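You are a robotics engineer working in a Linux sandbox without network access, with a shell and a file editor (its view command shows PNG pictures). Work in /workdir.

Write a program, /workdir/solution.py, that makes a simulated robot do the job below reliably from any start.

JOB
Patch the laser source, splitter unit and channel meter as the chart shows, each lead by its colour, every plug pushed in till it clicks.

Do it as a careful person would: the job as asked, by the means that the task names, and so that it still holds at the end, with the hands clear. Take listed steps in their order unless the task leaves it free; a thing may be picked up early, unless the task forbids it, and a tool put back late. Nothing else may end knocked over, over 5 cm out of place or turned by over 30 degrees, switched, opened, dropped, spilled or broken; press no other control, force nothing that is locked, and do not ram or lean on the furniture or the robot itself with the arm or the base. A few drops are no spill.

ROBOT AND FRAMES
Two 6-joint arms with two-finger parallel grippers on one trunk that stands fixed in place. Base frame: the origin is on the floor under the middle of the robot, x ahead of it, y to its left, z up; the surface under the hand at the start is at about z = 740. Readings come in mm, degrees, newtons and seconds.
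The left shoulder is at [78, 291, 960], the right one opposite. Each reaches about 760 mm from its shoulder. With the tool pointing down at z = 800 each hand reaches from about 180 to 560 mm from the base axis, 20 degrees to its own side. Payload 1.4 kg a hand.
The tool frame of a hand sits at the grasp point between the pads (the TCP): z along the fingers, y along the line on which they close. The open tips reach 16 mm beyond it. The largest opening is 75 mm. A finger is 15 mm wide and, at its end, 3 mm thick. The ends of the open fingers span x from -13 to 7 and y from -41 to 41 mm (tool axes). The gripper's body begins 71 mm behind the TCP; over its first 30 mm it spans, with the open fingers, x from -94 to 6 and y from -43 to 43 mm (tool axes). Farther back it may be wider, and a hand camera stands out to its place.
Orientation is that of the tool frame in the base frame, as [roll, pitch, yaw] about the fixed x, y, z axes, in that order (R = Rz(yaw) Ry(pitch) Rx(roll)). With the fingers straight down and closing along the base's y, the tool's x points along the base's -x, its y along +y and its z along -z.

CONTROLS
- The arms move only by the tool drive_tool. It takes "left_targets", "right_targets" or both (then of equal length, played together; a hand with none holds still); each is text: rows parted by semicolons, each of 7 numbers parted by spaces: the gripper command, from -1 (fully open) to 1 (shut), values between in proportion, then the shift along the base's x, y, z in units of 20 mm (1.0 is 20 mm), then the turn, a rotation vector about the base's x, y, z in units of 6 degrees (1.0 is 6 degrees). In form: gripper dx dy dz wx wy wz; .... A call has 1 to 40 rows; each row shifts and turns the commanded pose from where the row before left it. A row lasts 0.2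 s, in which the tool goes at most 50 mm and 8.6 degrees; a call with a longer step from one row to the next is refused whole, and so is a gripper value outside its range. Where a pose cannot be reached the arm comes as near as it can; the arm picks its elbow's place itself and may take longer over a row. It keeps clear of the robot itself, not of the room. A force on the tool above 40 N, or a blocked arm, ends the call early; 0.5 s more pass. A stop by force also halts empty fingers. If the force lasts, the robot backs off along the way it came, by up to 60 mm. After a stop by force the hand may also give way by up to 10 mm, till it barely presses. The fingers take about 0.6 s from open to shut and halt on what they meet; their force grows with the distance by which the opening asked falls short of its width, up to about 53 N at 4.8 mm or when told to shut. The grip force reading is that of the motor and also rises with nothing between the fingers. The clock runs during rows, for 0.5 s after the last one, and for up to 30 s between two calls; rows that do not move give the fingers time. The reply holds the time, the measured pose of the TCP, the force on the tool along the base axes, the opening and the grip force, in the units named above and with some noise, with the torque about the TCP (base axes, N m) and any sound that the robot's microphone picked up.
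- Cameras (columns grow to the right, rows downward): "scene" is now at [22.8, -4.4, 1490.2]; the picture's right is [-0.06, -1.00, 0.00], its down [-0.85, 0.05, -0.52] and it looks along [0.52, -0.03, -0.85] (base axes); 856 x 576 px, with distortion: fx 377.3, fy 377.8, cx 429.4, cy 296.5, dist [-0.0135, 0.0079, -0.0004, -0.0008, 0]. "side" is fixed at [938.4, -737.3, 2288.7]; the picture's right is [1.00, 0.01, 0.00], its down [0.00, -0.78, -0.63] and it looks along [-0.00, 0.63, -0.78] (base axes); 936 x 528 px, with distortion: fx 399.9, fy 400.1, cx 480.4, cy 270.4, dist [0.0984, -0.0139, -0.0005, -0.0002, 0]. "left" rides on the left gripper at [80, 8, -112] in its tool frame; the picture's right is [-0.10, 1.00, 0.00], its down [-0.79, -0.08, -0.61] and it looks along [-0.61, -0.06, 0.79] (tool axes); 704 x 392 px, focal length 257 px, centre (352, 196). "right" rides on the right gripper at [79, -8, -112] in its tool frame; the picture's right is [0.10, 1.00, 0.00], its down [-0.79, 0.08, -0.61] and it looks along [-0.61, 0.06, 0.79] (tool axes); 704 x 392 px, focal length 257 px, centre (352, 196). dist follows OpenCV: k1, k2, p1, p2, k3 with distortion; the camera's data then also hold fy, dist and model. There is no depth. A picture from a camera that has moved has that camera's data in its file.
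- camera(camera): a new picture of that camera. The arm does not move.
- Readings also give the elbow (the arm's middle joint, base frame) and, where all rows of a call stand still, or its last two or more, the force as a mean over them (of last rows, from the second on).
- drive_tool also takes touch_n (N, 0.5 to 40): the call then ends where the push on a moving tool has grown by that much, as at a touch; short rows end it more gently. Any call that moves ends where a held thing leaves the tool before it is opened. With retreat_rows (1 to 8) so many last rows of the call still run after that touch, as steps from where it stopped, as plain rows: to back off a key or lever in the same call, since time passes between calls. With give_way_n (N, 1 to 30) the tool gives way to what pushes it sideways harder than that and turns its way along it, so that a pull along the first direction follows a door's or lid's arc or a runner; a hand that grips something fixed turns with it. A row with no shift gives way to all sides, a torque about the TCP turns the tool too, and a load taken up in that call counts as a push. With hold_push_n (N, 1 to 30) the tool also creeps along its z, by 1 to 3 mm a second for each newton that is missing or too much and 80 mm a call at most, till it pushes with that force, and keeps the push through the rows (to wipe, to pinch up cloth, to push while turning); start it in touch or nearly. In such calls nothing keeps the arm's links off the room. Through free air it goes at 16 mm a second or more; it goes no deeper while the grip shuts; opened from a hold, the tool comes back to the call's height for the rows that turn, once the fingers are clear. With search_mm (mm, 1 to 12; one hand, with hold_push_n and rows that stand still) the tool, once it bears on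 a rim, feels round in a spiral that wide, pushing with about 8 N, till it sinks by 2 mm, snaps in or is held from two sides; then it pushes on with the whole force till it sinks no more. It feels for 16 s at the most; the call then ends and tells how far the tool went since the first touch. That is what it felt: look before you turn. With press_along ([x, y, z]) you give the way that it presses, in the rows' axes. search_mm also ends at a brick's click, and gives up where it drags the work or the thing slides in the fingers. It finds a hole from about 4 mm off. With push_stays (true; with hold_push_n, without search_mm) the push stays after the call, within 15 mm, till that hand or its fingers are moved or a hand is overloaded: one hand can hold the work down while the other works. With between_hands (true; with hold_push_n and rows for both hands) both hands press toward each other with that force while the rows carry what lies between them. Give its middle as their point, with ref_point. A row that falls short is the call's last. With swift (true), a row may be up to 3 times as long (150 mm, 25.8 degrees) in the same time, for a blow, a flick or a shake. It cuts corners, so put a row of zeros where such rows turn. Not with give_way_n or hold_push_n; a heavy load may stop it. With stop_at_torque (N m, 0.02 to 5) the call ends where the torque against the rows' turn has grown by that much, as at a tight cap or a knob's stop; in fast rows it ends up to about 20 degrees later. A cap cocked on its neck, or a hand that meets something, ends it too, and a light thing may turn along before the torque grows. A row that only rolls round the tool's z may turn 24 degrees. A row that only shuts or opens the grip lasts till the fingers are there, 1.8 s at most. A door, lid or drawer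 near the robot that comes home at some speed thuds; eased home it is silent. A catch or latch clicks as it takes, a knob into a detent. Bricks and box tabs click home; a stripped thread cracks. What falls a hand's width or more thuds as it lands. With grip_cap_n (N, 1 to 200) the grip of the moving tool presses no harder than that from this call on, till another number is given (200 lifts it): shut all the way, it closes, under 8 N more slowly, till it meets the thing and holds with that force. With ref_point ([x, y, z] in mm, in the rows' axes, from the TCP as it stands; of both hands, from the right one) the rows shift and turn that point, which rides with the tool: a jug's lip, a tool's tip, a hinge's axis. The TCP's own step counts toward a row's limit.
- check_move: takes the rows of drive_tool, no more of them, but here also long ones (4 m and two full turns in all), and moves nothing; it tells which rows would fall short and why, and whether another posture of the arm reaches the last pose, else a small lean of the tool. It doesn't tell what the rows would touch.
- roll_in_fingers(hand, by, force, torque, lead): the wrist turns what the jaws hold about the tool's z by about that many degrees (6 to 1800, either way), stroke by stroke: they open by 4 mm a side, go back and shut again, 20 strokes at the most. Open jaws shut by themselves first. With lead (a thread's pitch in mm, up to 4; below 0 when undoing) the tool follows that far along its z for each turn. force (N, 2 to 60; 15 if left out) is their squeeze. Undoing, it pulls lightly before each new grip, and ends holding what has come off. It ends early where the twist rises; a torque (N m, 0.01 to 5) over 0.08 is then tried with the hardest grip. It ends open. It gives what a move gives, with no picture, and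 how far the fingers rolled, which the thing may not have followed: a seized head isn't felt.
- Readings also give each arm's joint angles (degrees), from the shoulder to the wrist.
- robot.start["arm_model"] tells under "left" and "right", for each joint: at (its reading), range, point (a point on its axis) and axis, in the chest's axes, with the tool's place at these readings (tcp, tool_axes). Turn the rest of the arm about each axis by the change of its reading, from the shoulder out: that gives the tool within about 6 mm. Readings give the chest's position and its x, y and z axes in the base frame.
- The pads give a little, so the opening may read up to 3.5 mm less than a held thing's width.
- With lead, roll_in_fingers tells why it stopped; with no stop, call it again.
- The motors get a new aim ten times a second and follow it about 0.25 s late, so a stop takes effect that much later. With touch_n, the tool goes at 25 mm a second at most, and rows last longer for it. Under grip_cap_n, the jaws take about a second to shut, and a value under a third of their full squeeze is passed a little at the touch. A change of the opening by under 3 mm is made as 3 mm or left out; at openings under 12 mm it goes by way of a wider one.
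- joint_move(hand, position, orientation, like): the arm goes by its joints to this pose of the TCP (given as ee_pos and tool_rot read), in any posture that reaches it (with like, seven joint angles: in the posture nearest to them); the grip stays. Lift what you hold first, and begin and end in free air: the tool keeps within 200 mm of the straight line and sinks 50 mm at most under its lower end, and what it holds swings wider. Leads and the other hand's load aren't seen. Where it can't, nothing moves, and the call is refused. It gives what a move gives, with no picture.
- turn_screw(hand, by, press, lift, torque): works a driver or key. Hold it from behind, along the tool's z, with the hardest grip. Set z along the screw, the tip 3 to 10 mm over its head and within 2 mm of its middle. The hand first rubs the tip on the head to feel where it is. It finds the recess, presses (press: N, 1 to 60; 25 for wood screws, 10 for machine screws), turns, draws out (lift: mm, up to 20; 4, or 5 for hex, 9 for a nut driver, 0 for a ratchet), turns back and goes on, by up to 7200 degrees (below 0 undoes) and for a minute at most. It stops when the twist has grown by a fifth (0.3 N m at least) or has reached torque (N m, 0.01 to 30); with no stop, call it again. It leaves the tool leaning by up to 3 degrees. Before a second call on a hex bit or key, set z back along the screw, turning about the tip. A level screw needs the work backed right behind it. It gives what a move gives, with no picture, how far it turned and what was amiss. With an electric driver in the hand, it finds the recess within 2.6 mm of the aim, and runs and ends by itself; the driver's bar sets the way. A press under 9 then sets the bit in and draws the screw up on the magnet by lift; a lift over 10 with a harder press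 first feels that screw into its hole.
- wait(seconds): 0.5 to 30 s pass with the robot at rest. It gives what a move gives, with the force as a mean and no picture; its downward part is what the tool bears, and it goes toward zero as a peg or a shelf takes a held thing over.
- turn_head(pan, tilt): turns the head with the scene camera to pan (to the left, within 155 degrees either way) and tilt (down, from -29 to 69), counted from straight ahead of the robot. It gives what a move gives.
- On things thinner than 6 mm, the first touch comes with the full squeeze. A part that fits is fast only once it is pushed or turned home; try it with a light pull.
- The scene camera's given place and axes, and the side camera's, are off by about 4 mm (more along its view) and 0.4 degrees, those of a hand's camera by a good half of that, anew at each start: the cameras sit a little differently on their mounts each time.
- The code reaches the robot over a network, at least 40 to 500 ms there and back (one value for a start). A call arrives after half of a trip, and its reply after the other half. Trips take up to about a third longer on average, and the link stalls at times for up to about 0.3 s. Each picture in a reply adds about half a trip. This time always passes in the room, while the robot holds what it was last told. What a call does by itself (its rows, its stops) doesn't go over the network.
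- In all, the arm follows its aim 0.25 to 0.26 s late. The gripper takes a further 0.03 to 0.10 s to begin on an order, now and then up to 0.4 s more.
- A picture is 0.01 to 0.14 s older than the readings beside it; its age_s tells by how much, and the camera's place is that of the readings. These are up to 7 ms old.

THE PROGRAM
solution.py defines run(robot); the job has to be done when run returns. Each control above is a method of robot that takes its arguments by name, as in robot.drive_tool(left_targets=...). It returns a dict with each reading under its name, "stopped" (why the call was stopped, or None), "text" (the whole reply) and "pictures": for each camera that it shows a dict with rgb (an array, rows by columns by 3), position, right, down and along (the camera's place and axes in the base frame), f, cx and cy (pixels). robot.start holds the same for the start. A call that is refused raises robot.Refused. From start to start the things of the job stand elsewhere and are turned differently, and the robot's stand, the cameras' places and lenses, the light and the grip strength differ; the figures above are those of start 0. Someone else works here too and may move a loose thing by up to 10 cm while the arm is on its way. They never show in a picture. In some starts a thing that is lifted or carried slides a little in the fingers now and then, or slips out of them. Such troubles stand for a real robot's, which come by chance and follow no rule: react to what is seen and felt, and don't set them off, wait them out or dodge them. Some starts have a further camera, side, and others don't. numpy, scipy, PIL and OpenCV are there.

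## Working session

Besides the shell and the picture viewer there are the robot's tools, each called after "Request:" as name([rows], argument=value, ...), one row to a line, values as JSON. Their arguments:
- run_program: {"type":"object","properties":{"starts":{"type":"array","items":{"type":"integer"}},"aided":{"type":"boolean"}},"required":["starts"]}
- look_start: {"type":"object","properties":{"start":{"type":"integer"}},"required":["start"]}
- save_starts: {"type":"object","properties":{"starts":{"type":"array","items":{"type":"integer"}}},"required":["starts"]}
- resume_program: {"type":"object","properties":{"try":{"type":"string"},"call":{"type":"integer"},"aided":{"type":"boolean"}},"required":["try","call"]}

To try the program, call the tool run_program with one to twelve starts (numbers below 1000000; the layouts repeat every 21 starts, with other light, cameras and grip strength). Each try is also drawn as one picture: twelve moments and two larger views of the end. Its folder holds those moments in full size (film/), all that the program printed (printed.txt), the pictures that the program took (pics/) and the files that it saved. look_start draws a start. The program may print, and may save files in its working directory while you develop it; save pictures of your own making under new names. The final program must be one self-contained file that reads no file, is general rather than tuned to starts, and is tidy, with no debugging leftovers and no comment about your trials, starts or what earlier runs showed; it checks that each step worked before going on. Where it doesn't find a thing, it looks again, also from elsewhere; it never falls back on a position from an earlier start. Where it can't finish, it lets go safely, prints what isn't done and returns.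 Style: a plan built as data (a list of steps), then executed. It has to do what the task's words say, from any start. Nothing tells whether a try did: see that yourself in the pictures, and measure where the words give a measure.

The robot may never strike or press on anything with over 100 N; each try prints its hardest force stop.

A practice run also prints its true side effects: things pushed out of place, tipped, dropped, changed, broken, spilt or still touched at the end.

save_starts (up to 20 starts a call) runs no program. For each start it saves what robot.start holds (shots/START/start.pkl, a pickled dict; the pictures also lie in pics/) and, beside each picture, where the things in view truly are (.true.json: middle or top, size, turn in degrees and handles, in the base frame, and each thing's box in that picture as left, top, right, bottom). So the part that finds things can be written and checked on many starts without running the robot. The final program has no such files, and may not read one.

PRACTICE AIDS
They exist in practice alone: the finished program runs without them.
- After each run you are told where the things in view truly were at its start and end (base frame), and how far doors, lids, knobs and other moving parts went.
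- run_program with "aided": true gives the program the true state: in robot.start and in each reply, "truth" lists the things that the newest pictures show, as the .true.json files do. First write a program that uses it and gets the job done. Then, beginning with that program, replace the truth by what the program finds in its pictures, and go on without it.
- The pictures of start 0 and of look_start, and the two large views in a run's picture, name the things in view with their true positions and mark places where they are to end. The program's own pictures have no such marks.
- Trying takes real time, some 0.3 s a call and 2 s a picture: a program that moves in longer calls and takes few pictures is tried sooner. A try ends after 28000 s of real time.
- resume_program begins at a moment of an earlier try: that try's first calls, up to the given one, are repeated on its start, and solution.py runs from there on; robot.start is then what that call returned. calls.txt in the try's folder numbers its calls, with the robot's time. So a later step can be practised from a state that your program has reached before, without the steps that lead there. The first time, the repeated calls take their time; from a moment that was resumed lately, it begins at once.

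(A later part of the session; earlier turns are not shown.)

```bash
cd /workdir && ls && cat build.sh && wc -l src/*.py && cat src/a_geometry.py
```

```text
__pycache__
build.sh
core.py
dev.py
errfit.py
exp_common.py
lab.py
meas.py
mont.py
off.py
ortho.py
pics
runs
sfm.py
sfm2.py
shots
solution.py
src
start0
t_ba.py
t_cal.py
t_dims.py
t_ext.py
t_f2.py
t_fing.py
t_hand.py
t_hue.py
t_ih.py
t_v.py
t_z.py
v
cd /workdir; cat src/*.py > core.py
  198 src/a_geometry.py
  273 src/b_panel.py
  173 src/bb_plug.py
  204 src/c_hand.py
  128 src/d_bench.py
  976 total
"""Patch the laser source, splitter unit and channel meter as the chart shows.

All work is done in the panel frame: its origin lies on the bench under the mouth of
splitter port 2, x points into the units, y to the left and z up (mm). The arms' readings
are off by millimetres and degrees, so each arm first learns its own errors from pictures
of the ports, and goes on learning from every later picture of them.
"""
import copy
from collections import Counter

import cv2
import numpy as np
from scipy.spatial.transform import Rotation

HANDS = ("left", "right")

# The units: the ports along their row, and where the faces lie.
PORTS = {"OUT": 160.0, "IN": 76.0, "1": 38.0, "2": 0.0, "3": -38.0, "4": -76.0,
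         "A": -146.0, "B": -184.0, "C": -222.0, "D": -260.0}
PORT_Z = 41.5
MOUTH = (10.8, 9.4)
FRONT_X = 14.2
TOP_Z = 77.5
LABEL_Z = 62.0
EX, EY, EZ = np.eye(3)
PANEL_GUESS = np.array([500.0, 0.0, 740.0])
# Straight edges: a point, the way along, the way across, and whether it gets brighter across.
EDGES = ([((FRONT_X, y, 73.45), EY, EZ, 1) for y in (57, 19, -19, -57, -165, -203, -241)]
         + [((FRONT_X, y, 6.9), EY, EZ, 1) for y in (76, 57, 19, -19, -57, -76)]
         + [((210.0, y, TOP_Z), EY, EX, 1) for y in (-140, -170, -200)])


class Trouble(Exception):
    """A step did not work; the message says what was seen or felt."""


# ---------------------------------------------------------------- poses

def turn(axis, degrees):
    return Rotation.from_euler(axis, degrees, degrees=True).as_matrix()


def pose(position=(0, 0, 0), rotation=np.eye(3)):
    matrix = np.eye(4)
    matrix[:3, :3], matrix[:3, 3] = rotation, position
    return matrix


def poses(steps):
    """Poses from rows of a shift (mm) and a rotation vector (degrees)."""
    steps = np.asarray(steps, float)
    flat = steps.reshape(-1, 6)
    out = np.tile(np.eye(4), (len(flat), 1, 1))
    out[:, :3, :3] = Rotation.from_rotvec(flat[:, 3:], degrees=True).as_matrix()
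    out[:, :3, 3] = flat[:, :3]
    return out.reshape(steps.shape[:-1] + (4, 4))


def gap(start, end):
    """The shift and the rotation vector from one pose to another, in the outer axes."""
    rotation = end[..., :3, :3] @ np.swapaxes(start[..., :3, :3], -1, -2)
    vector = Rotation.from_matrix(rotation.reshape(-1, 3, 3)).as_rotvec(degrees=True)
    shift = end[..., :3, 3] - start[..., :3, 3]
    return np.concatenate([shift, vector.reshape(shift.shape)], -1)


def moved(start, step):
    """The pose after a shift and a turn about its own origin, in the outer axes."""
    out = poses(step)
    out[..., :3, 3] += start[:3, 3]
    out[..., :3, :3] = out[..., :3, :3] @ start[:3, :3]
    return out


def place(frame, points):
    return np.asarray(points, float) @ frame[:3, :3].T + frame[:3, 3]


def tool_axes(yaw, tilt):
    """Fingers down, then leant by tilt toward the heading yaw, with the camera behind them."""
    return turn("z", yaw) @ turn("y", -tilt) @ np.diag([-1.0, 1.0, -1.0])


def wrapped(degrees):
    return (degrees + 180.0) % 360.0 - 180.0


class Chain:
    """The joints of one arm as its readings have them."""
    JOINTS = [0, 1, 3, 4, 5, 6]

    def __init__(self, start, hand):
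        model = start["arm_model"][hand]
        chest = pose(start["chest position"], np.transpose(start["chest axes"]))
        self.at = np.array(model["at"])[self.JOINTS]
        self.low, self.high = np.array(model["range"])[self.JOINTS].T
        self.points = place(chest, np.array(model["point"])[self.JOINTS])
        axes = np.array(model["axis"])[self.JOINTS] @ chest[:3, :3].T
        self.axes = axes / np.linalg.norm(axes, axis=1, keepdims=True)
        self.cross = np.array([np.cross(np.eye(3), axis) for axis in self.axes])
        rotation = Rotation.from_matrix(np.transpose(model["tool_axes"])).as_matrix()
        self.tool = chest @ pose(model["tcp"], rotation)

    def forward(self, joints):
        angle = np.radians(joints - self.at)[..., None, None]
        rotation = np.eye(3) + np.sin(angle) * self.cross + (1 - np.cos(angle)) * (self.cross @ self.cross)
        links = np.zeros(rotation.shape[:-2] + (4, 4))
        links[..., :3, :3], links[..., 3, 3] = rotation, 1.0
        links[..., :3, 3] = self.points - (rotation @ self.points[..., None])[..., 0]
        out = self.tool
        for joint in range(5, -1, -1):
            out = links[..., joint, :, :] @ out
        return out

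    def jacobian(self, joints):
        """How the tool shifts and turns for a degree of each joint (6 x 6)."""
        tools = self.forward(joints + np.vstack([np.zeros(6), 0.01 * np.eye(6)]))
        return gap(tools[0], tools[1:]).T / 0.01

    def inverse(self, target, guess, margin=6):
        """The joints, clear of their stops, that bring the tool nearest to the target, and by how much it misses."""
        joints, weight = np.array(guess, float), np.array([1, 1, 1, 3, 3, 3.0])
        low, high = self.low + margin, self.high - margin
        for _ in range(25):
            miss = gap(self.forward(joints), target) * weight
            slope = self.jacobian(joints) * weight[:, None]
            pull = slope.T @ miss
            slope[:, ((joints <= low) & (pull < 0)) | ((joints >= high) & (pull > 0))] = 0
            step = np.linalg.solve(slope.T @ slope + 0.02 * np.eye(6), slope.T @ miss)
            if np.abs(step).max() < 0.001:
                break
            joints = np.clip(joints + step / max(1.0, np.abs(step).max() / 25), low, high)
        return joints, np.abs(miss).max()


# ---------------------------------------------------------------- pictures

class View:
    """A hand camera's picture with the camera's pose in the panel frame."""

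    def __init__(self, picture, camera, joints=None):
        self.rgb = np.asarray(picture["rgb"], np.float32)
        self.grey = cv2.cvtColor(self.rgb, cv2.COLOR_RGB2GRAY)
        self.focal = picture["f"]
        self.centre = np.array([picture["cx"], picture["cy"]]) - 0.5
        self.camera, self.joints = camera, joints
        self.tool = self.tints = self.hidden = None
        self.placed = False

    def without_pixels(self):
        bare = copy.copy(self)
        bare.rgb = bare.grey = bare.tints = bare.hidden = None
        return bare

    def project(self, points, camera=None):
        camera = self.camera if camera is None else camera
        local = (np.asarray(points, float) - camera[..., None, :3, 3]) @ camera[..., :3, :3]
        return local[..., :2] / np.maximum(local[..., 2:], 1.0) * self.focal + self.centre

    def pixel(self, point):
        return self.project([point])[0]

    def rays(self, pixels):
        flat = (np.asarray(pixels, float) - self.centre) / self.focal
        return np.concatenate([flat, np.ones_like(flat[..., :1])], -1) @ self.camera[:3, :3].T

    def at_height(self, pixels, height):
        rays = self.rays(pixels)
        return self.camera[:3, 3] + rays * (height - self.camera[2, 3]) / np.minimum(rays[..., 2:], -1e-3)

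    def holds(self, pixels, margin=2):
        size = np.array(self.grey.shape[::-1])
        return np.all((pixels >= margin) & (pixels <= size - 1 - margin), axis=-1)

    def sample(self, image, pixels):
        pixels = pixels.astype(np.float32)
        return cv2.remap(image, pixels[..., 0], pixels[..., 1], cv2.INTER_CUBIC)

    def flatten(self, image, middle, right, down, size, step):
        """A flat piece of the world as seen straight on, and the pixels that it came from."""
        columns, rows = ((np.arange(n) - (n - 1) / 2) * step for n in size)
        points = np.asarray(middle, float) + columns[None, :, None] * right + rows[:, None, None] * down
        pixels = self.project(points)
        return self.sample(image, pixels), pixels


def picture_pose(picture):
    axes = np.transpose([picture[name] for name in ("right", "down", "along")])
    return pose(picture["position"], Rotation.from_matrix(axes).as_matrix())


def vertex(before, peak, after):
    """Where the top of a parabola through three neighbouring values lies."""
    return 0.5 * (before - after) / min(before - 2 * peak + after, -1e-9)


def port_point(name):
    return np.array([0.0, PORTS[name], PORT_Z])
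```

```bash
cd /workdir && cat src/b_panel.py
```

```text
# ---------------------------------------------------------------- the panel in a picture

PATCH_STEP = 0.5


def mouth_template(step, blur):
    """A port's face seen straight on: a dark mouth in a pale rim."""
    profiles = []
    for half, rim in zip(np.array(MOUTH) / 2, (1.8, 1.8)):
        count = int(round((half + rim) / step))
        along = np.abs(np.arange(-count, count + 1) * step)
        profiles.append(1 / (1 + np.exp(1.7 * (along - half) / blur)))
    return (1 - np.outer(profiles[1], profiles[0])).astype(np.float32)


def match_patch(view, middle, template, radius, least):
    """The pixel at which a patch of an upright face is found near where it should be."""
    margin = 2 * int(radius / PATCH_STEP)
    size = (template.shape[1] + margin, template.shape[0] + margin)
    patch, pixels = view.flatten(view.grey, middle, -EY, -EZ, size, PATCH_STEP)
    scores = cv2.matchTemplate(patch, template, cv2.TM_CCOEFF_NORMED)
    _, best, _, (column, row) = cv2.minMaxLoc(scores)
    if best < least or not (0 < column < margin and 0 < row < margin):
        return None
    window = np.s_[row:row + template.shape[0], column:column + template.shape[1]]
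    if not view.holds(pixels[window]).all() or patch[window].std() < 5:
        return None
    right = column + vertex(*scores[row, column - 1:column + 2]) - margin / 2
    down = row + vertex(*scores[row - 1:row + 2, column]) - margin / 2
    return view.pixel(middle - PATCH_STEP * (right * EY + down * EZ))


def match_edge(view, middle, along, across, sign):
    """A sighting of a straight edge within two pixels of where it should be."""
    middle = np.array(middle)
    here, ahead, beside = view.project([middle, middle + along, middle + across])
    way = (ahead - here) / np.linalg.norm(ahead - here)
    normal = np.array([-way[1], way[0]])
    normal *= np.sign(normal @ (beside - here))
    offsets = np.arange(-4, 4.1, 0.5)
    pixels = here + offsets[None, :, None] * normal + np.arange(-5, 6)[:, None, None] * way
    if not view.holds(pixels).all():
        return None
    slopes = sign * np.gradient(view.sample(view.grey, pixels), axis=1)
    slope = slopes.mean(0)
    peak = 3 + int(np.argmax(slope[3:-3]))
    if peak in (3, len(slope) - 4) or slope[peak] < 2.5 or slopes[:, peak].min() < 0.3 * slope[peak]:
        return None
    offset = offsets[peak] + 0.5 * vertex(*slope[peak - 1:peak + 2])
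    return [*middle, *normal, normal @ here + offset, 0.6]


def point_sightings(point, pixel, spread=0.25):
    """Sightings are rows: a point, a direction in the picture, how far along it the point shows, the spread."""
    return [[*point, 1, 0, pixel[0], spread], [*point, 0, 1, pixel[1], spread]]


def sighting_misses(view, sightings, camera):
    pixels = view.project(sightings[:, :3], camera)
    return ((pixels * sightings[:, 3:5]).sum(-1) - sightings[:, 5]) / sightings[:, 6]


def fit_pose(misses_at, start, expected, covariance, scales):
    """The pose that best suits some sightings and what was expected; stray sightings count little."""
    information = np.linalg.inv(covariance)
    trials = np.vstack([np.zeros(6), 0.01 * np.eye(6)])
    for scale in scales:
        misses = misses_at(moved(start, trials))
        slope = (misses[1:] - misses[0]) / 0.01
        weighted = slope / (1 + (misses[0] / scale) ** 2)
        start = moved(start, np.linalg.solve(weighted @ slope.T + information,
                                             -weighted @ misses[0] - information @ gap(expected, start)))
    return start


def fit_camera(view, sightings, expected, covariance):
    """Set the view's camera to suit the sightings and what was expected; give those that agree."""
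    sightings = np.array(sightings)
    view.camera = fit_pose(lambda cameras: sighting_misses(view, sightings, cameras), view.camera,
                           expected, covariance, (60, 30, 15, 8, 4, 3, 2, 2, 2))
    return sightings[np.abs(sighting_misses(view, sightings, view.camera)) < 3.5]


def find_port_row(view):
    """Sightings of the row of ports, wherever it lies in the picture, by its pattern of gaps."""
    best = {}
    for depth in (0.0, -60.0, 60.0, -120.0, 120.0):
        face, pixels = view.flatten(view.grey, (depth, 0, PORT_Z), -EY, -EZ, (1300, 300), 1.0)
        template = mouth_template(1.0, 1.2)
        scores = cv2.matchTemplate(face, template, cv2.TM_CCOEFF_NORMED)
        rows, columns = np.nonzero((scores > 0.6) & (scores == cv2.dilate(scores, np.ones((9, 9)))))
        order = np.argsort(-scores[rows, columns])[:80]
        spots = np.column_stack([columns, rows])[order] + np.array(template.shape[::-1]) // 2
        for first, second in np.ndindex(len(spots), len(spots)):
            step = spots[second] - spots[first]
            if 28 < step[0] < 50 and abs(step[1]) < 0.25 * step[0]:
                for index in (1, 2, 3, 4, 6, 7, 8):
                    row = grow_port_row(spots, {index: first, index + 1: second})
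                    if len(row) > len(best):
                        best = {port: pixels[spots[spot][1], spots[spot][0]] for port, spot in row.items()}
    if len(best) < 8:
        return None
    names = list(PORTS)
    return [row for port, pixel in best.items() for row in point_sightings(port_point(names[port]), pixel, 0.7)]


def grow_port_row(spots, row):
    """From two neighbouring ports outward, take each spot that lies where the next port belongs."""
    along = np.array(list(PORTS.values()))
    seed = min(row)
    for port in sorted(set(range(len(along))) - set(row), key=lambda other: abs(other - seed - 0.5)):
        near = sorted(row, key=lambda other: abs(other - port))[:3]
        first, last = near[0], near[-1]
        scale = (spots[row[first]] - spots[row[last]]) / (along[first] - along[last])
        reach = along[port] - along[first]
        distances = np.linalg.norm(spots - spots[row[first]] - scale * reach, axis=1)
        if distances.min() < 1.5 + 0.05 * abs(reach):
            row[port] = int(np.argmin(distances))
    return row


class Panel:
    """The marks by which a camera is placed: free mouths, edges, and the labels as first seen."""
    LABEL_SIZE = (48, 40)

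    def __init__(self):
        self.filled = set()
        self.label_patches = {name: [] for name in PORTS}
        self.labels = {}

    @staticmethod
    def label_point(name):
        return np.array([FRONT_X, PORTS[name], LABEL_Z])

    @staticmethod
    def faces(view, point, least):
        way = point - view.camera[:3, 3]
        return way[0] > least * np.linalg.norm(way)

    def patch_sightings(self, view, radius):
        found = []
        for name in PORTS:
            point = port_point(name)
            blur = 0.2 + 0.8 * np.linalg.norm(point - view.camera[:3, 3]) / view.focal
            marks = [] if name in self.filled else [(point, mouth_template(PATCH_STEP, blur), 0.8)]
            if name in self.labels:
                marks.append((self.label_point(name), self.labels[name], 0.85))
            for middle, template, least in marks:
                pixel = match_patch(view, middle, template, radius, least) if self.faces(view, middle, 0.4) else None
                if pixel is not None:
                    found += point_sightings(middle, pixel)
        return found

    def locate(self, view, covariance):
        """Move the view's camera to where the marks show it to be; give the sightings that agree."""
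        expected = view.camera
        lever = np.linalg.norm(port_point("2") - expected[:3, 3])
        spread = np.sqrt(np.trace(covariance[:3, :3]) + np.radians(lever) ** 2 * np.trace(covariance[3:, 3:]))
        sightings = self.patch_sightings(view, np.clip(2.5 * spread, 4, 16))
        if len(sightings) >= 6:
            fit_camera(view, sightings, expected, covariance)
            sightings = self.patch_sightings(view, 2.5)
        if len(sightings) >= 6:
            fit_camera(view, sightings, expected, covariance)
            edges = [match_edge(view, *edge) for edge in EDGES]
            kept = fit_camera(view, sightings + [edge for edge in edges if edge], expected, covariance)
            if np.sum(kept[:, 6] < 0.5) >= max(6, 0.7 * len(sightings)):
                return kept
        view.camera = expected
        return None

    def collect_labels(self, view, clear_rows):
        """Keep the labels that this well-placed view shows from the front, above the fingers."""
        for name in PORTS:
            middle = self.label_point(name)
            patch, pixels = view.flatten(view.grey, middle, -EY, -EZ, self.LABEL_SIZE, PATCH_STEP)
            if self.faces(view, middle, 0.6) and view.holds(pixels).all() and pixels[..., 1].max() < clear_rows:
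                distance = np.linalg.norm(middle - view.camera[:3, 3])
                self.label_patches[name].append((distance, (patch - patch.mean()) / (patch.std() + 1)))

    def settle_labels(self):
        for name, patches in self.label_patches.items():
            nearest = sorted(patches, key=lambda entry: entry[0])[:3]
            if nearest:
                self.labels[name] = np.median([patch for _, patch in nearest], axis=0).astype(np.float32)


# ---------------------------------------------------------------- an arm's errors

class Calibration:
    """Where an arm's hand truly is in the panel frame, for given readings of its joints.

    The unknowns are the shoulder's pose (6), the joints' offsets (6), their sag under the
    arm's weight (6) and the seat of the camera on the hand (6).
    """
    SPREAD = np.array([100, 200, 8, 0.7, 0.7, 8] + [1.5, 1.5, 1.5, 3, 3, 3] + [0.001, 0.03, 0.05, 0.1, 0.1, 0.1]
                      + [2.5, 2.5, 2.5, 0.3, 0.3, 0.3])
    SCATTER = np.diag([0.5, 0.5, 0.5, 0.15, 0.15, 0.15]) ** 2

    def __init__(self, chain, mount, panel_guess):
        self.chain, self.mount = chain, mount
        self.to_shoulder = pose(-chain.points[0])
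        self.shoulder = pose(chain.points[0] - panel_guess)
        self.errors = np.zeros(len(self.SPREAD))
        self.covariance = np.diag(self.SPREAD ** 2)
        self.views = []
        self.finger_sightings = None

    def tool(self, joints, errors=None):
        errors = self.errors if errors is None else errors
        lever = self.chain.jacobian(joints)[2]
        true_joints = joints + errors[..., 6:12] + errors[..., 12:18] * lever
        return self.shoulder @ poses(errors[..., :6]) @ self.to_shoulder @ self.chain.forward(true_joints)

    def shoulder_place(self):
        return (self.shoulder @ poses(self.errors[:6]))[:3, 3]

    def jacobian(self, joints):
        tools = np.array([self.tool(joints + nudge) for nudge in np.vstack([np.zeros(6), 0.01 * np.eye(6)])])
        return gap(tools[0], tools[1:]).T / 0.01

    def seat(self, errors=None):
        """The camera's pose in the tool frame."""
        return self.mount @ poses((self.errors if errors is None else errors)[..., 18:])

    def trials(self):
        return self.errors + np.vstack([np.zeros(len(self.SPREAD)), 0.001 * np.eye(len(self.SPREAD))])

    def camera(self, joints):
        """The camera's pose, and how that moves with each unknown."""
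        trials = self.trials()
        cameras = self.tool(joints, trials) @ self.seat(trials)
        return cameras[0], gap(cameras[0], cameras[1:]).T / 0.001

    def expect(self, joints):
        camera, slope = self.camera(joints)
        return camera, slope @ self.covariance @ slope.T + self.SCATTER

    def joints_for(self, tool, guess):
        """The readings at which the tool truly has this pose, and by how much it falls short."""
        joints = np.array(guess, float)
        for _ in range(6):
            wanted = self.chain.forward(joints) @ np.linalg.inv(self.tool(joints)) @ tool
            joints, miss = self.chain.inverse(wanted, joints)
            if miss > 60 or np.abs(gap(self.tool(joints), tool)).max() < 0.03:
                break
        return joints, np.abs(gap(self.tool(joints), tool) * [1, 1, 1, 3, 3, 3]).max()

    def learn(self, view, sightings, rounds=1):
        self.views.append((view.without_pixels(), sightings))
        self.refit(rounds)

    def refit(self, rounds):
        nudges = np.vstack([np.zeros(6), 0.01 * np.eye(6)])
        for _ in range(rounds):
            information = np.diag(self.SPREAD ** -2.0)
            pull = -information @ self.errors
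            for view, sightings in self.views:
                camera, slope = self.camera(view.joints)
                misses = sighting_misses(view, sightings, moved(camera, nudges))
                rates = (misses[1:] - misses[0]) / 0.01
                loosen = np.linalg.inv(np.eye(6) + rates @ rates.T @ self.SCATTER)
                information += slope.T @ loosen @ rates @ rates.T @ slope
                pull -= slope.T @ loosen @ rates @ misses[0]
            if self.finger_sightings:
                misses = sighting_misses(*self.finger_sightings, self.seat(self.trials()))
                rates = (misses[1:] - misses[0]) / 0.001
                information += rates @ rates.T
                pull -= rates @ misses[0]
            self.covariance = np.linalg.inv(information)
            self.errors = self.errors + self.covariance @ pull
```

```bash
cd /workdir && cat src/bb_plug.py src/c_hand.py
```

```text
# ---------------------------------------------------------------- a plug in a picture

HUES = {"red": 2.0, "orange": 21.0, "yellow": 56.0, "green": 143.0, "blue": -138.0}


def block(front, back, width, height, chamfer):
    """The corners of a bar with cut edges."""
    ring = [(y * (width / 2 - cut), z * (height / 2 - chamfer + cut))
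            for y in (-1, 1) for z in (-1, 1) for cut in (0, chamfer)]
    ends = [(y * (width / 2 - chamfer), z * (height / 2 - chamfer)) for y in (-1, 1) for z in (-1, 1)]
    return np.array([(x, *spot) for x in (front - chamfer, back + chamfer) for spot in ring]
                    + [(x, *spot) for x in (front, back) for spot in ends])


def cone(front, back, front_radius, back_radius):
    angles = np.arange(16) * np.pi / 8
    return np.array([(x, radius * np.cos(angle), radius * np.sin(angle))
                     for x, radius in ((front, front_radius), (back, back_radius)) for angle in angles])


# The plug's frame: the origin in the middle of the nose's end, x forward, z up as it lies.
PLUG_PARTS = [block(0, -9.2, 8.5, 7.1, 0.3), block(-9.2, -30.8, 11, 9.8, 0.8), cone(-30.8, -55, 3.75, 1.95)]
PLUG_MIDDLE = np.array([-18.0, 0.0, 0.0])
BOOT_END = np.array([-55.0, 0.0, 0.0])
LYING_Z = 4.9
LYING_SPREADS = (6, 6, 0.6, 1, 2, 12)


def heading(frame):
    return np.degrees(np.arctan2(frame[1, 0], frame[0, 0]))


def tints(rgb, white):
    """For each lead colour, how strongly each pixel shows it."""
    red, green, blue = np.moveaxis(rgb * (white.mean() / white), -1, 0)
    chroma = np.dstack([red - (green + blue) / 2, 0.866 * (green - blue)]).astype(np.float32)
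    smooth = cv2.GaussianBlur(chroma, (0, 0), 0.8)
    hue = np.degrees(np.arctan2(smooth[..., 1], smooth[..., 0]))
    offs = np.array([np.abs(wrapped(hue - own)) for own in HUES.values()])
    return {colour: np.maximum(chroma @ np.float32([np.cos(np.radians(own)), np.sin(np.radians(own))]), 0)
            * (off <= np.minimum(offs.min(0), 22)) for (colour, own), off in zip(HUES.items(), offs)}


def coloured(view, colour):
    """The pixels that are more than half covered by something of this colour."""
    tint = view.tints[colour]
    return (tint > 8 + 0.15 * view.grey) & (tint > 0.4 * cv2.dilate(tint, np.ones((3, 3))))


def outline(view, plug):
    """Points of the plug that make its outline in this view, and the outward way at each."""
    corners = [view.project(place(plug, part)).astype(np.float32) for part in PLUG_PARTS]
    hulls = [cv2.convexHull(pixels, returnPoints=False)[:, 0] for pixels in corners]
    points, normals = [], []
    for index, (part, pixels, hull) in enumerate(zip(PLUG_PARTS, corners, hulls)):
        others = [corners[other][hulls[other]] for other in range(len(hulls)) if other != index]
        for first, second in zip(hull, np.roll(hull, -1)):
            way = pixels[second] - pixels[first]
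            count = min(int(np.linalg.norm(way) / 1.5), 12)
            for share in (np.arange(count) + 0.5) / max(count, 1):
                normal = np.array([way[1], -way[0]]) / np.linalg.norm(way)
                beyond = tuple(map(float, pixels[first] + share * way + normal))
                point = part[first] + share * (part[second] - part[first])
                if point[0] > -54 and all(cv2.pointPolygonTest(other, beyond, True) < -1 for other in others):
                    points.append(point)
                    normals.append(normal)
    return np.reshape(points, (-1, 3)), np.reshape(normals, (-1, 2))


def outline_sightings(view, colour, plug, radius):
    """Sightings of the plug's outline within so many pixels of where it should be, and how many were sought."""
    points, normals = outline(view, plug)
    starts = view.project(place(plug, points))
    offsets = np.arange(-radius - 1.5, radius + 1.6, 0.5)
    pixels = starts[:, None] + offsets[:, None] * normals[:, None]
    shown = view.holds(pixels).all(1)
    found = []
    if shown.any():
        profiles = view.sample(view.tints[colour], pixels[shown])
        for point, normal, start, profile in zip(points[shown], normals[shown], starts[shown], profiles):
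            inside, outside = profile[:-6], profile[6:]
            level = (inside + outside) / 2
            crossings = np.nonzero((inside > 10) & (outside < 0.35 * inside)
                                   & (profile[3:-3] >= level) & (profile[4:-2] < level))[0]
            if len(crossings):
                at = crossings[np.argmin(np.abs(offsets[crossings + 3]))]
                offset = offsets[at + 3] + 0.5 * (profile[at + 3] - level[at]) / (profile[at + 3] - profile[at + 4])
                found.append([*point, *normal, normal @ start + offset, 0.5 if point[0] > -31.5 else 1.0])
    return np.reshape(found, (-1, 7)), len(points)


def fit_plug(view, colour, expected, spreads, radii=(6, 3, 2)):
    """The plug's pose near the expected one, and the share of its outline that shows there.

    The spreads are those of shifts along, and turns about, the plug's own axes.
    """
    axes = np.kron(np.eye(2), expected[:3, :3])
    covariance = axes @ np.diag(np.square(spreads)) @ axes.T
    plug, share = expected, 0.0
    for radius in radii:
        sightings, sought = outline_sightings(view, colour, plug, radius)
        if len(sightings) < 6:
            return plug, 0.0

        def misses_at(plugs):
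            return sighting_misses(view, sightings, np.linalg.inv(plugs) @ view.camera)

        plug = fit_pose(misses_at, plug, expected, covariance, (2.0 * radius, radius, 1.5))
        share = np.sum(np.abs(misses_at(plug)) < 1.7) / sought
    return plug, share


def draw_parts(view, parts, shape, corner=(0, 0)):
    """The silhouette of some convex parts, in a picture whose top left pixel is the view's corner."""
    image = np.zeros(shape, np.uint8)
    for part in parts:
        hull = cv2.convexHull(np.round((view.project(part) - corner) * 8).astype(np.int32))
        cv2.fillConvexPoly(image, hull, 1, shift=3)
    return image


def match_plugs(view, mask, guesses, radius):
    """Each guess with how well its silhouette suits the mask, and the shift in pixels at which it does."""
    pixels = np.concatenate([view.project(place(guess, np.vstack(PLUG_PARTS))) for guess in guesses])
    corner = np.floor(pixels.min(0)) - 3
    size = np.minimum(np.ceil(pixels.max(0) - corner) + 4, 400).astype(int)
    columns, rows = (np.arange(-radius, count + radius) + low for count, low in zip(size, corner))
    grid = np.float32(np.meshgrid(columns, rows))
    window = cv2.remap(mask.astype(np.float32), grid[0], grid[1], cv2.INTER_NEAREST)
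    matches = []
    for guess in guesses:
        template = draw_parts(view, [place(guess, part) for part in PLUG_PARTS], size[::-1], corner)
        scores = cv2.matchTemplate(window, template.astype(np.float32), cv2.TM_CCOEFF_NORMED)
        _, score, _, spot = cv2.minMaxLoc(scores)
        matches.append((score, guess, np.array(spot) - radius))
    return sorted(matches, key=lambda match: -match[0])


def lying_plugs(view, colour, boxes):
    """The poses of the plugs of this colour that lie on the bench in this view, with how well they show."""
    mask = coloured(view, colour)
    radii = cv2.distanceTransform(mask.astype(np.uint8), cv2.DIST_L2, 5)
    rows, columns = np.nonzero((radii > 2.2) & (radii == cv2.dilate(radii, np.ones((9, 9)))))
    order = np.argsort(-radii[rows, columns])
    tried, found = [], []
    for row, column in zip(rows[order], columns[order]):
        middle = view.at_height([column, row], LYING_Z)
        way = middle - view.camera[:3, 3]
        scale = way @ view.camera[:3, 2] / view.focal
        if (not 3.4 < radii[row, column] * scale < 11 or np.linalg.norm(way) > min(520, -4.5 * way[2])
                or any(np.linalg.norm(middle - other) < 16 for other in tried)
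                or inside(middle - np.outer(np.arange(0, 1, 0.01), way), boxes).any()):
            continue
        tried.append(middle)
        guesses = [pose(middle, turn("z", yaw)) @ pose(-PLUG_MIDDLE) for yaw in range(0, 360, 12)]
        fits = []
        for _, guess, shift in match_plugs(view, mask, guesses, int(12 / scale))[:3]:
            start = moved(guess, [*(view.at_height(shift + [column, row], LYING_Z) - middle), 0, 0, 0])
            fits.append(fit_plug(view, colour, start, LYING_SPREADS, (3, 2, 2)))
        plug, share = max(fits, key=lambda fit: fit[1])
        if share > 0.62:
            found.append((plug, share))
            tried += [place(plug, [x, 0, 0]) for x in (-8, -22, -36)]
    return found


def inside(points, boxes, margin=0.0):
    """Which points lie in one of the boxes, each given by its lowest and its highest corner."""
    boxes = np.reshape(boxes, (-1, 2, 3))
    points = np.asarray(points)[..., None, :]
    return ((points > boxes[:, 0] - margin) & (points < boxes[:, 1] + margin)).all(-1).any(-1)


# ---------------------------------------------------------------- a hand

FINGERTIP = np.array([4.6, 39.4, 15.0])
OPEN = 75.0
SHUT = 0.0
CLEAR_ROWS = 150
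STIFFNESS = np.radians([80.0, 80.0, 80.0, 10.0, 10.0, 10.0])  # N m for a degree of each joint
UNITS = [[(FRONT_X, -285, -50), (212, 200, TOP_Z)]] + [[(0, y - 12, -50), (20, y + 12, PORT_Z + 8)] for y in PORTS.values()]


def corners(xs, ys, zs):
    return np.array([(x, y, z) for x in xs for y in ys for z in zs], float)


def finger_parts(gape):
    """The two fingers and the rack that carries them, as convex parts in the tool frame."""
    finger = np.vstack([corners((-10, 6), (gape / 2, gape / 2 + 3), (16,)),
                        corners((-42, 6), (gape / 2, gape / 2 + 27), (-55,))])
    return [finger, finger * [1, -1, 1], corners((-100, 6), (-45, 45), (-55, -82))]


def hand_points(gape):
    """Points all over the hand, its wrist and its camera, in the tool frame."""
    parts = finger_parts(gape) + [corners((-74, -16), (-29, 29), (-82, -200)),
                                  corners((-16, 72), (-12, 12), (-119, -128)),
                                  corners((72, 100), (-30, 30), (-105, -135))]
    shares = np.linspace(0, 1, 7)[:, None, None, None]
    return np.unique(np.vstack([(part[:, None] * shares + part * (1 - shares)).reshape(-1, 3)
                                for part in parts]).round(), axis=0)


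def fingertip_pixel(view, light, point):
    """Where the dark tip of a finger ends in a picture with a pale ground."""
    column, row = np.round(view.pixel(point)).astype(int)
    window = light[row - 14:row + 20, column - 16:column + 17]
    dark, pale = np.percentile(window[-6:], 20), np.median(window[:4])
    cover = np.clip((0.85 * pale + 0.15 * dark - window) / max(0.7 * (pale - dark), 1.0), 0, 1)
    count, parts = cv2.connectedComponents((cover > 0.5).astype(np.uint8))
    if count < 2 or pale < dark + 30 or not parts[-3:].any():
        return None
    finger = parts == 1 + np.argmax(np.bincount(parts[-3:].ravel())[1:])
    cover *= cv2.dilate(finger.astype(np.uint8), np.ones((3, 3)))
    rows = np.arange(len(cover))
    end = np.interp(10, np.cumsum(cover.sum(1)), rows + 0.5)
    widths = (np.clip(end - rows + 1.5, 0, 1)[:, None] * cover).sum(0)
    return np.array([column - 16 + widths @ np.arange(len(widths)) / widths.sum(), row - 14 + end])


class Link:
    """The robot, with its newest readings and the clicks heard so far."""

    def __init__(self, robot):
        self.robot = robot
        self.readings = dict(robot.start)
        self.clicks = 0

    def call(self, control, **arguments):
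        try:
            reply = getattr(self.robot, control)(**arguments)
        except self.robot.Refused as refusal:
            raise Trouble(f"{control} was refused ({refusal})") from refusal
        self.readings.update(reply)
        self.clicks += any(line.startswith("heard") and ("snap" in line or "click" in line)
                           for line in reply.get("text", "").splitlines())
        return reply


class Hand:
    """One arm with its gripper and camera. Poses are true ones, in the panel frame."""

    def __init__(self, link, name, panel):
        self.link, self.name, self.panel = link, name, panel
        self.side = 1 if name == "left" else -1
        self.chain = Chain(link.robot.start, name)
        self.mount = np.linalg.inv(self.read_pose()) @ picture_pose(link.robot.start["pictures"][name])
        self.calibration = Calibration(self.chain, self.mount, PANEL_GUESS)
        self.aim = self.joints()
        self.trim = np.eye(4)
        self.gape = OPEN
        self.white = None

    def read(self, what):
        return self.link.readings[f"{self.name}_{what}"]

    def read_pose(self):
        return pose(self.read("ee_pos"), turn("xyz", self.read("tool_rot")))

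    def joints(self):
        return self.chain.inverse(self.read_pose(), np.array(self.read("joint angles"))[Chain.JOINTS], 0)[0]

    def tool(self):
        """The tool's pose by the readings, trimmed by the last picture taken near here."""
        return self.trim @ self.calibration.tool(self.joints())

    def look(self, loaded=False):
        """A new picture, placed by the panel's marks where it shows enough of them."""
        picture = self.link.call("camera", camera=self.name)["pictures"][self.name]
        joints = self.joints()
        camera, covariance = self.calibration.expect(joints)
        view = View(picture, camera, joints)
        sightings = self.panel.locate(view, covariance * (16 if loaded else 1)) if self.calibration.views else None
        view.placed = sightings is not None
        if view.placed and not loaded:
            self.calibration.learn(view, sightings)
            self.trim = view.camera @ np.linalg.inv(self.calibration.camera(joints)[0])
        elif not view.placed:
            view.camera = self.trim @ camera
        view.tool = view.camera @ np.linalg.inv(self.calibration.seat())
        if self.white is not None:
            view.tints = tints(view.rgb, self.white)
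            parts = [place(view.tool, part) for part in finger_parts(self.read("opening"))]
            view.hidden = cv2.dilate(draw_parts(view, parts, view.grey.shape), np.ones((9, 9))) > 0
        return view

    def solve(self, tool):
        """The joints' readings for a true pose, or None if it is out of reach."""
        way = tool[:3, 3] - self.calibration.shoulder_place()
        swing = -self.side * np.degrees(np.arctan2(way[1], way[0]))
        roll = wrapped(swing + self.side * np.degrees(np.arctan2(-tool[0, 1], tool[1, 1])))
        guess = np.clip([swing, 30, 100, 45, 90, roll], self.chain.low, self.chain.high)
        joints, miss = self.calibration.joints_for(tool, guess)
        return joints if miss < 1 else None

    def drive(self, route, speed=30.0, rest=0, **options):
        """Command these joints one after another, at so many mm a row, then stand still for some rows."""
        track = [self.aim]
        for joints in route:
            step = gap(*self.chain.forward(np.array([track[-1], joints])))
            count = int(max(np.linalg.norm(step[:3]) / speed, np.linalg.norm(step[3:]) / 7.0)) + 1
            track += list(np.linspace(track[-1], joints, count + 1)[1:])
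        track += track[-1:] * rest
        tools = self.chain.forward(np.array(track))
        steps = gap(tools[:-1], tools[1:]) / [20, 20, 20, 6, 6, 6]
        for first in range(0, len(steps), 40):
            rows = ";".join(" ".join(f"{value:.4f}" for value in (1 - 2 * self.gape / OPEN, *step))
                            for step in steps[first:first + 40])
            reply = self.link.call("drive_tool", **{f"{self.name}_targets": rows}, **options)
            self.aim = track[min(first + 40, len(steps))]
            short = [f"{key}: {text}" for key, text in reply.items() if "out of reach" in key]
            if reply["stopped"] or short:
                self.aim = self.joints()
                raise Trouble(f"the {self.name} arm stopped: {reply['stopped'] or short[0]}")

    def straight(self, start, end, speed):
        """Joints from start to end that keep the TCP on a straight line."""
        first, last = self.chain.forward(np.array([start, end]))[:, :3, 3]
        count = int(np.linalg.norm(last - first) / (0.9 * speed)) + 1
        route = np.linspace(start, end, count + 1)[1:]
        spots = np.linspace(first, last, count + 1)[1:]
        return [self.chain.inverse(pose(spot, self.chain.forward(joints)[:3, :3]), joints)[0]
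                for joints, spot in zip(route, spots)]

    def go(self, *tools, speed=35.0):
        """Along straight lines through these poses."""
        route = [self.aim]
        for tool in tools:
            joints = self.solve(tool)
            if joints is None:
                raise Trouble(f"the {self.name} hand cannot reach a pose on its way")
            route += self.straight(route[-1], joints, speed)
        self.trim = np.eye(4)
        self.drive(route[1:], speed)

    def rise(self, height, speed=25.0):
        """Straight up to this height, or as near to that as the arm gets."""
        tool = self.chain.forward(self.aim)
        tool[2, 3] += max(height - self.tool()[2, 3], 0)
        if self.tool()[2, 3] < height - 5:
            self.drive(self.straight(self.aim, self.chain.inverse(tool, self.aim)[0], speed), speed)

    def joint_step(self, step):
        """The change of the joints that shifts and turns the tool by this small step."""
        return np.linalg.solve(self.calibration.jacobian(self.joints()), step)

    def nudge(self, step, speed=3.0):
        self.drive([self.aim + self.joint_step(step)], speed)

    def bend(self, force):
        """By how many degrees the soft joints must be overdriven to press with this force at the TCP."""
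        return np.degrees(self.calibration.jacobian(self.joints())[:3].T @ force) / 1000 / STIFFNESS

    def set_gape(self, gape):
        self.gape = gape
        self.drive([], rest=4)

    def park(self):
        """Up, then back to the arm's own side."""
        self.rise(150)
        home = pose((230, self.side * 390, 990), tool_axes(0, 0))
        joints = self.chain.inverse(home, [-25, 0, 100, 80, 90, -25])[0]
        if np.abs(joints - self.aim).max() > 2:
            self.trim = np.eye(4)
            self.drive(self.straight(self.aim, joints, 40.0), 40.0)

    def pose_to_see(self, camera, target, row=90):
        """The tool's pose that puts the camera here and the target on this row of its picture."""
        way = np.subtract(target, camera)
        seat = self.calibration.seat()
        ray = seat[:3, :3] @ [0, (row - 196) / 257, 1]
        tilt = np.degrees(np.arctan2(np.hypot(*way[:2]), -way[2]) - np.arctan2(-ray[0], ray[2]))
        axes = tool_axes(np.degrees(np.arctan2(way[1], way[0])), tilt)
        return pose(camera - axes @ seat[:3, 3], axes)
```

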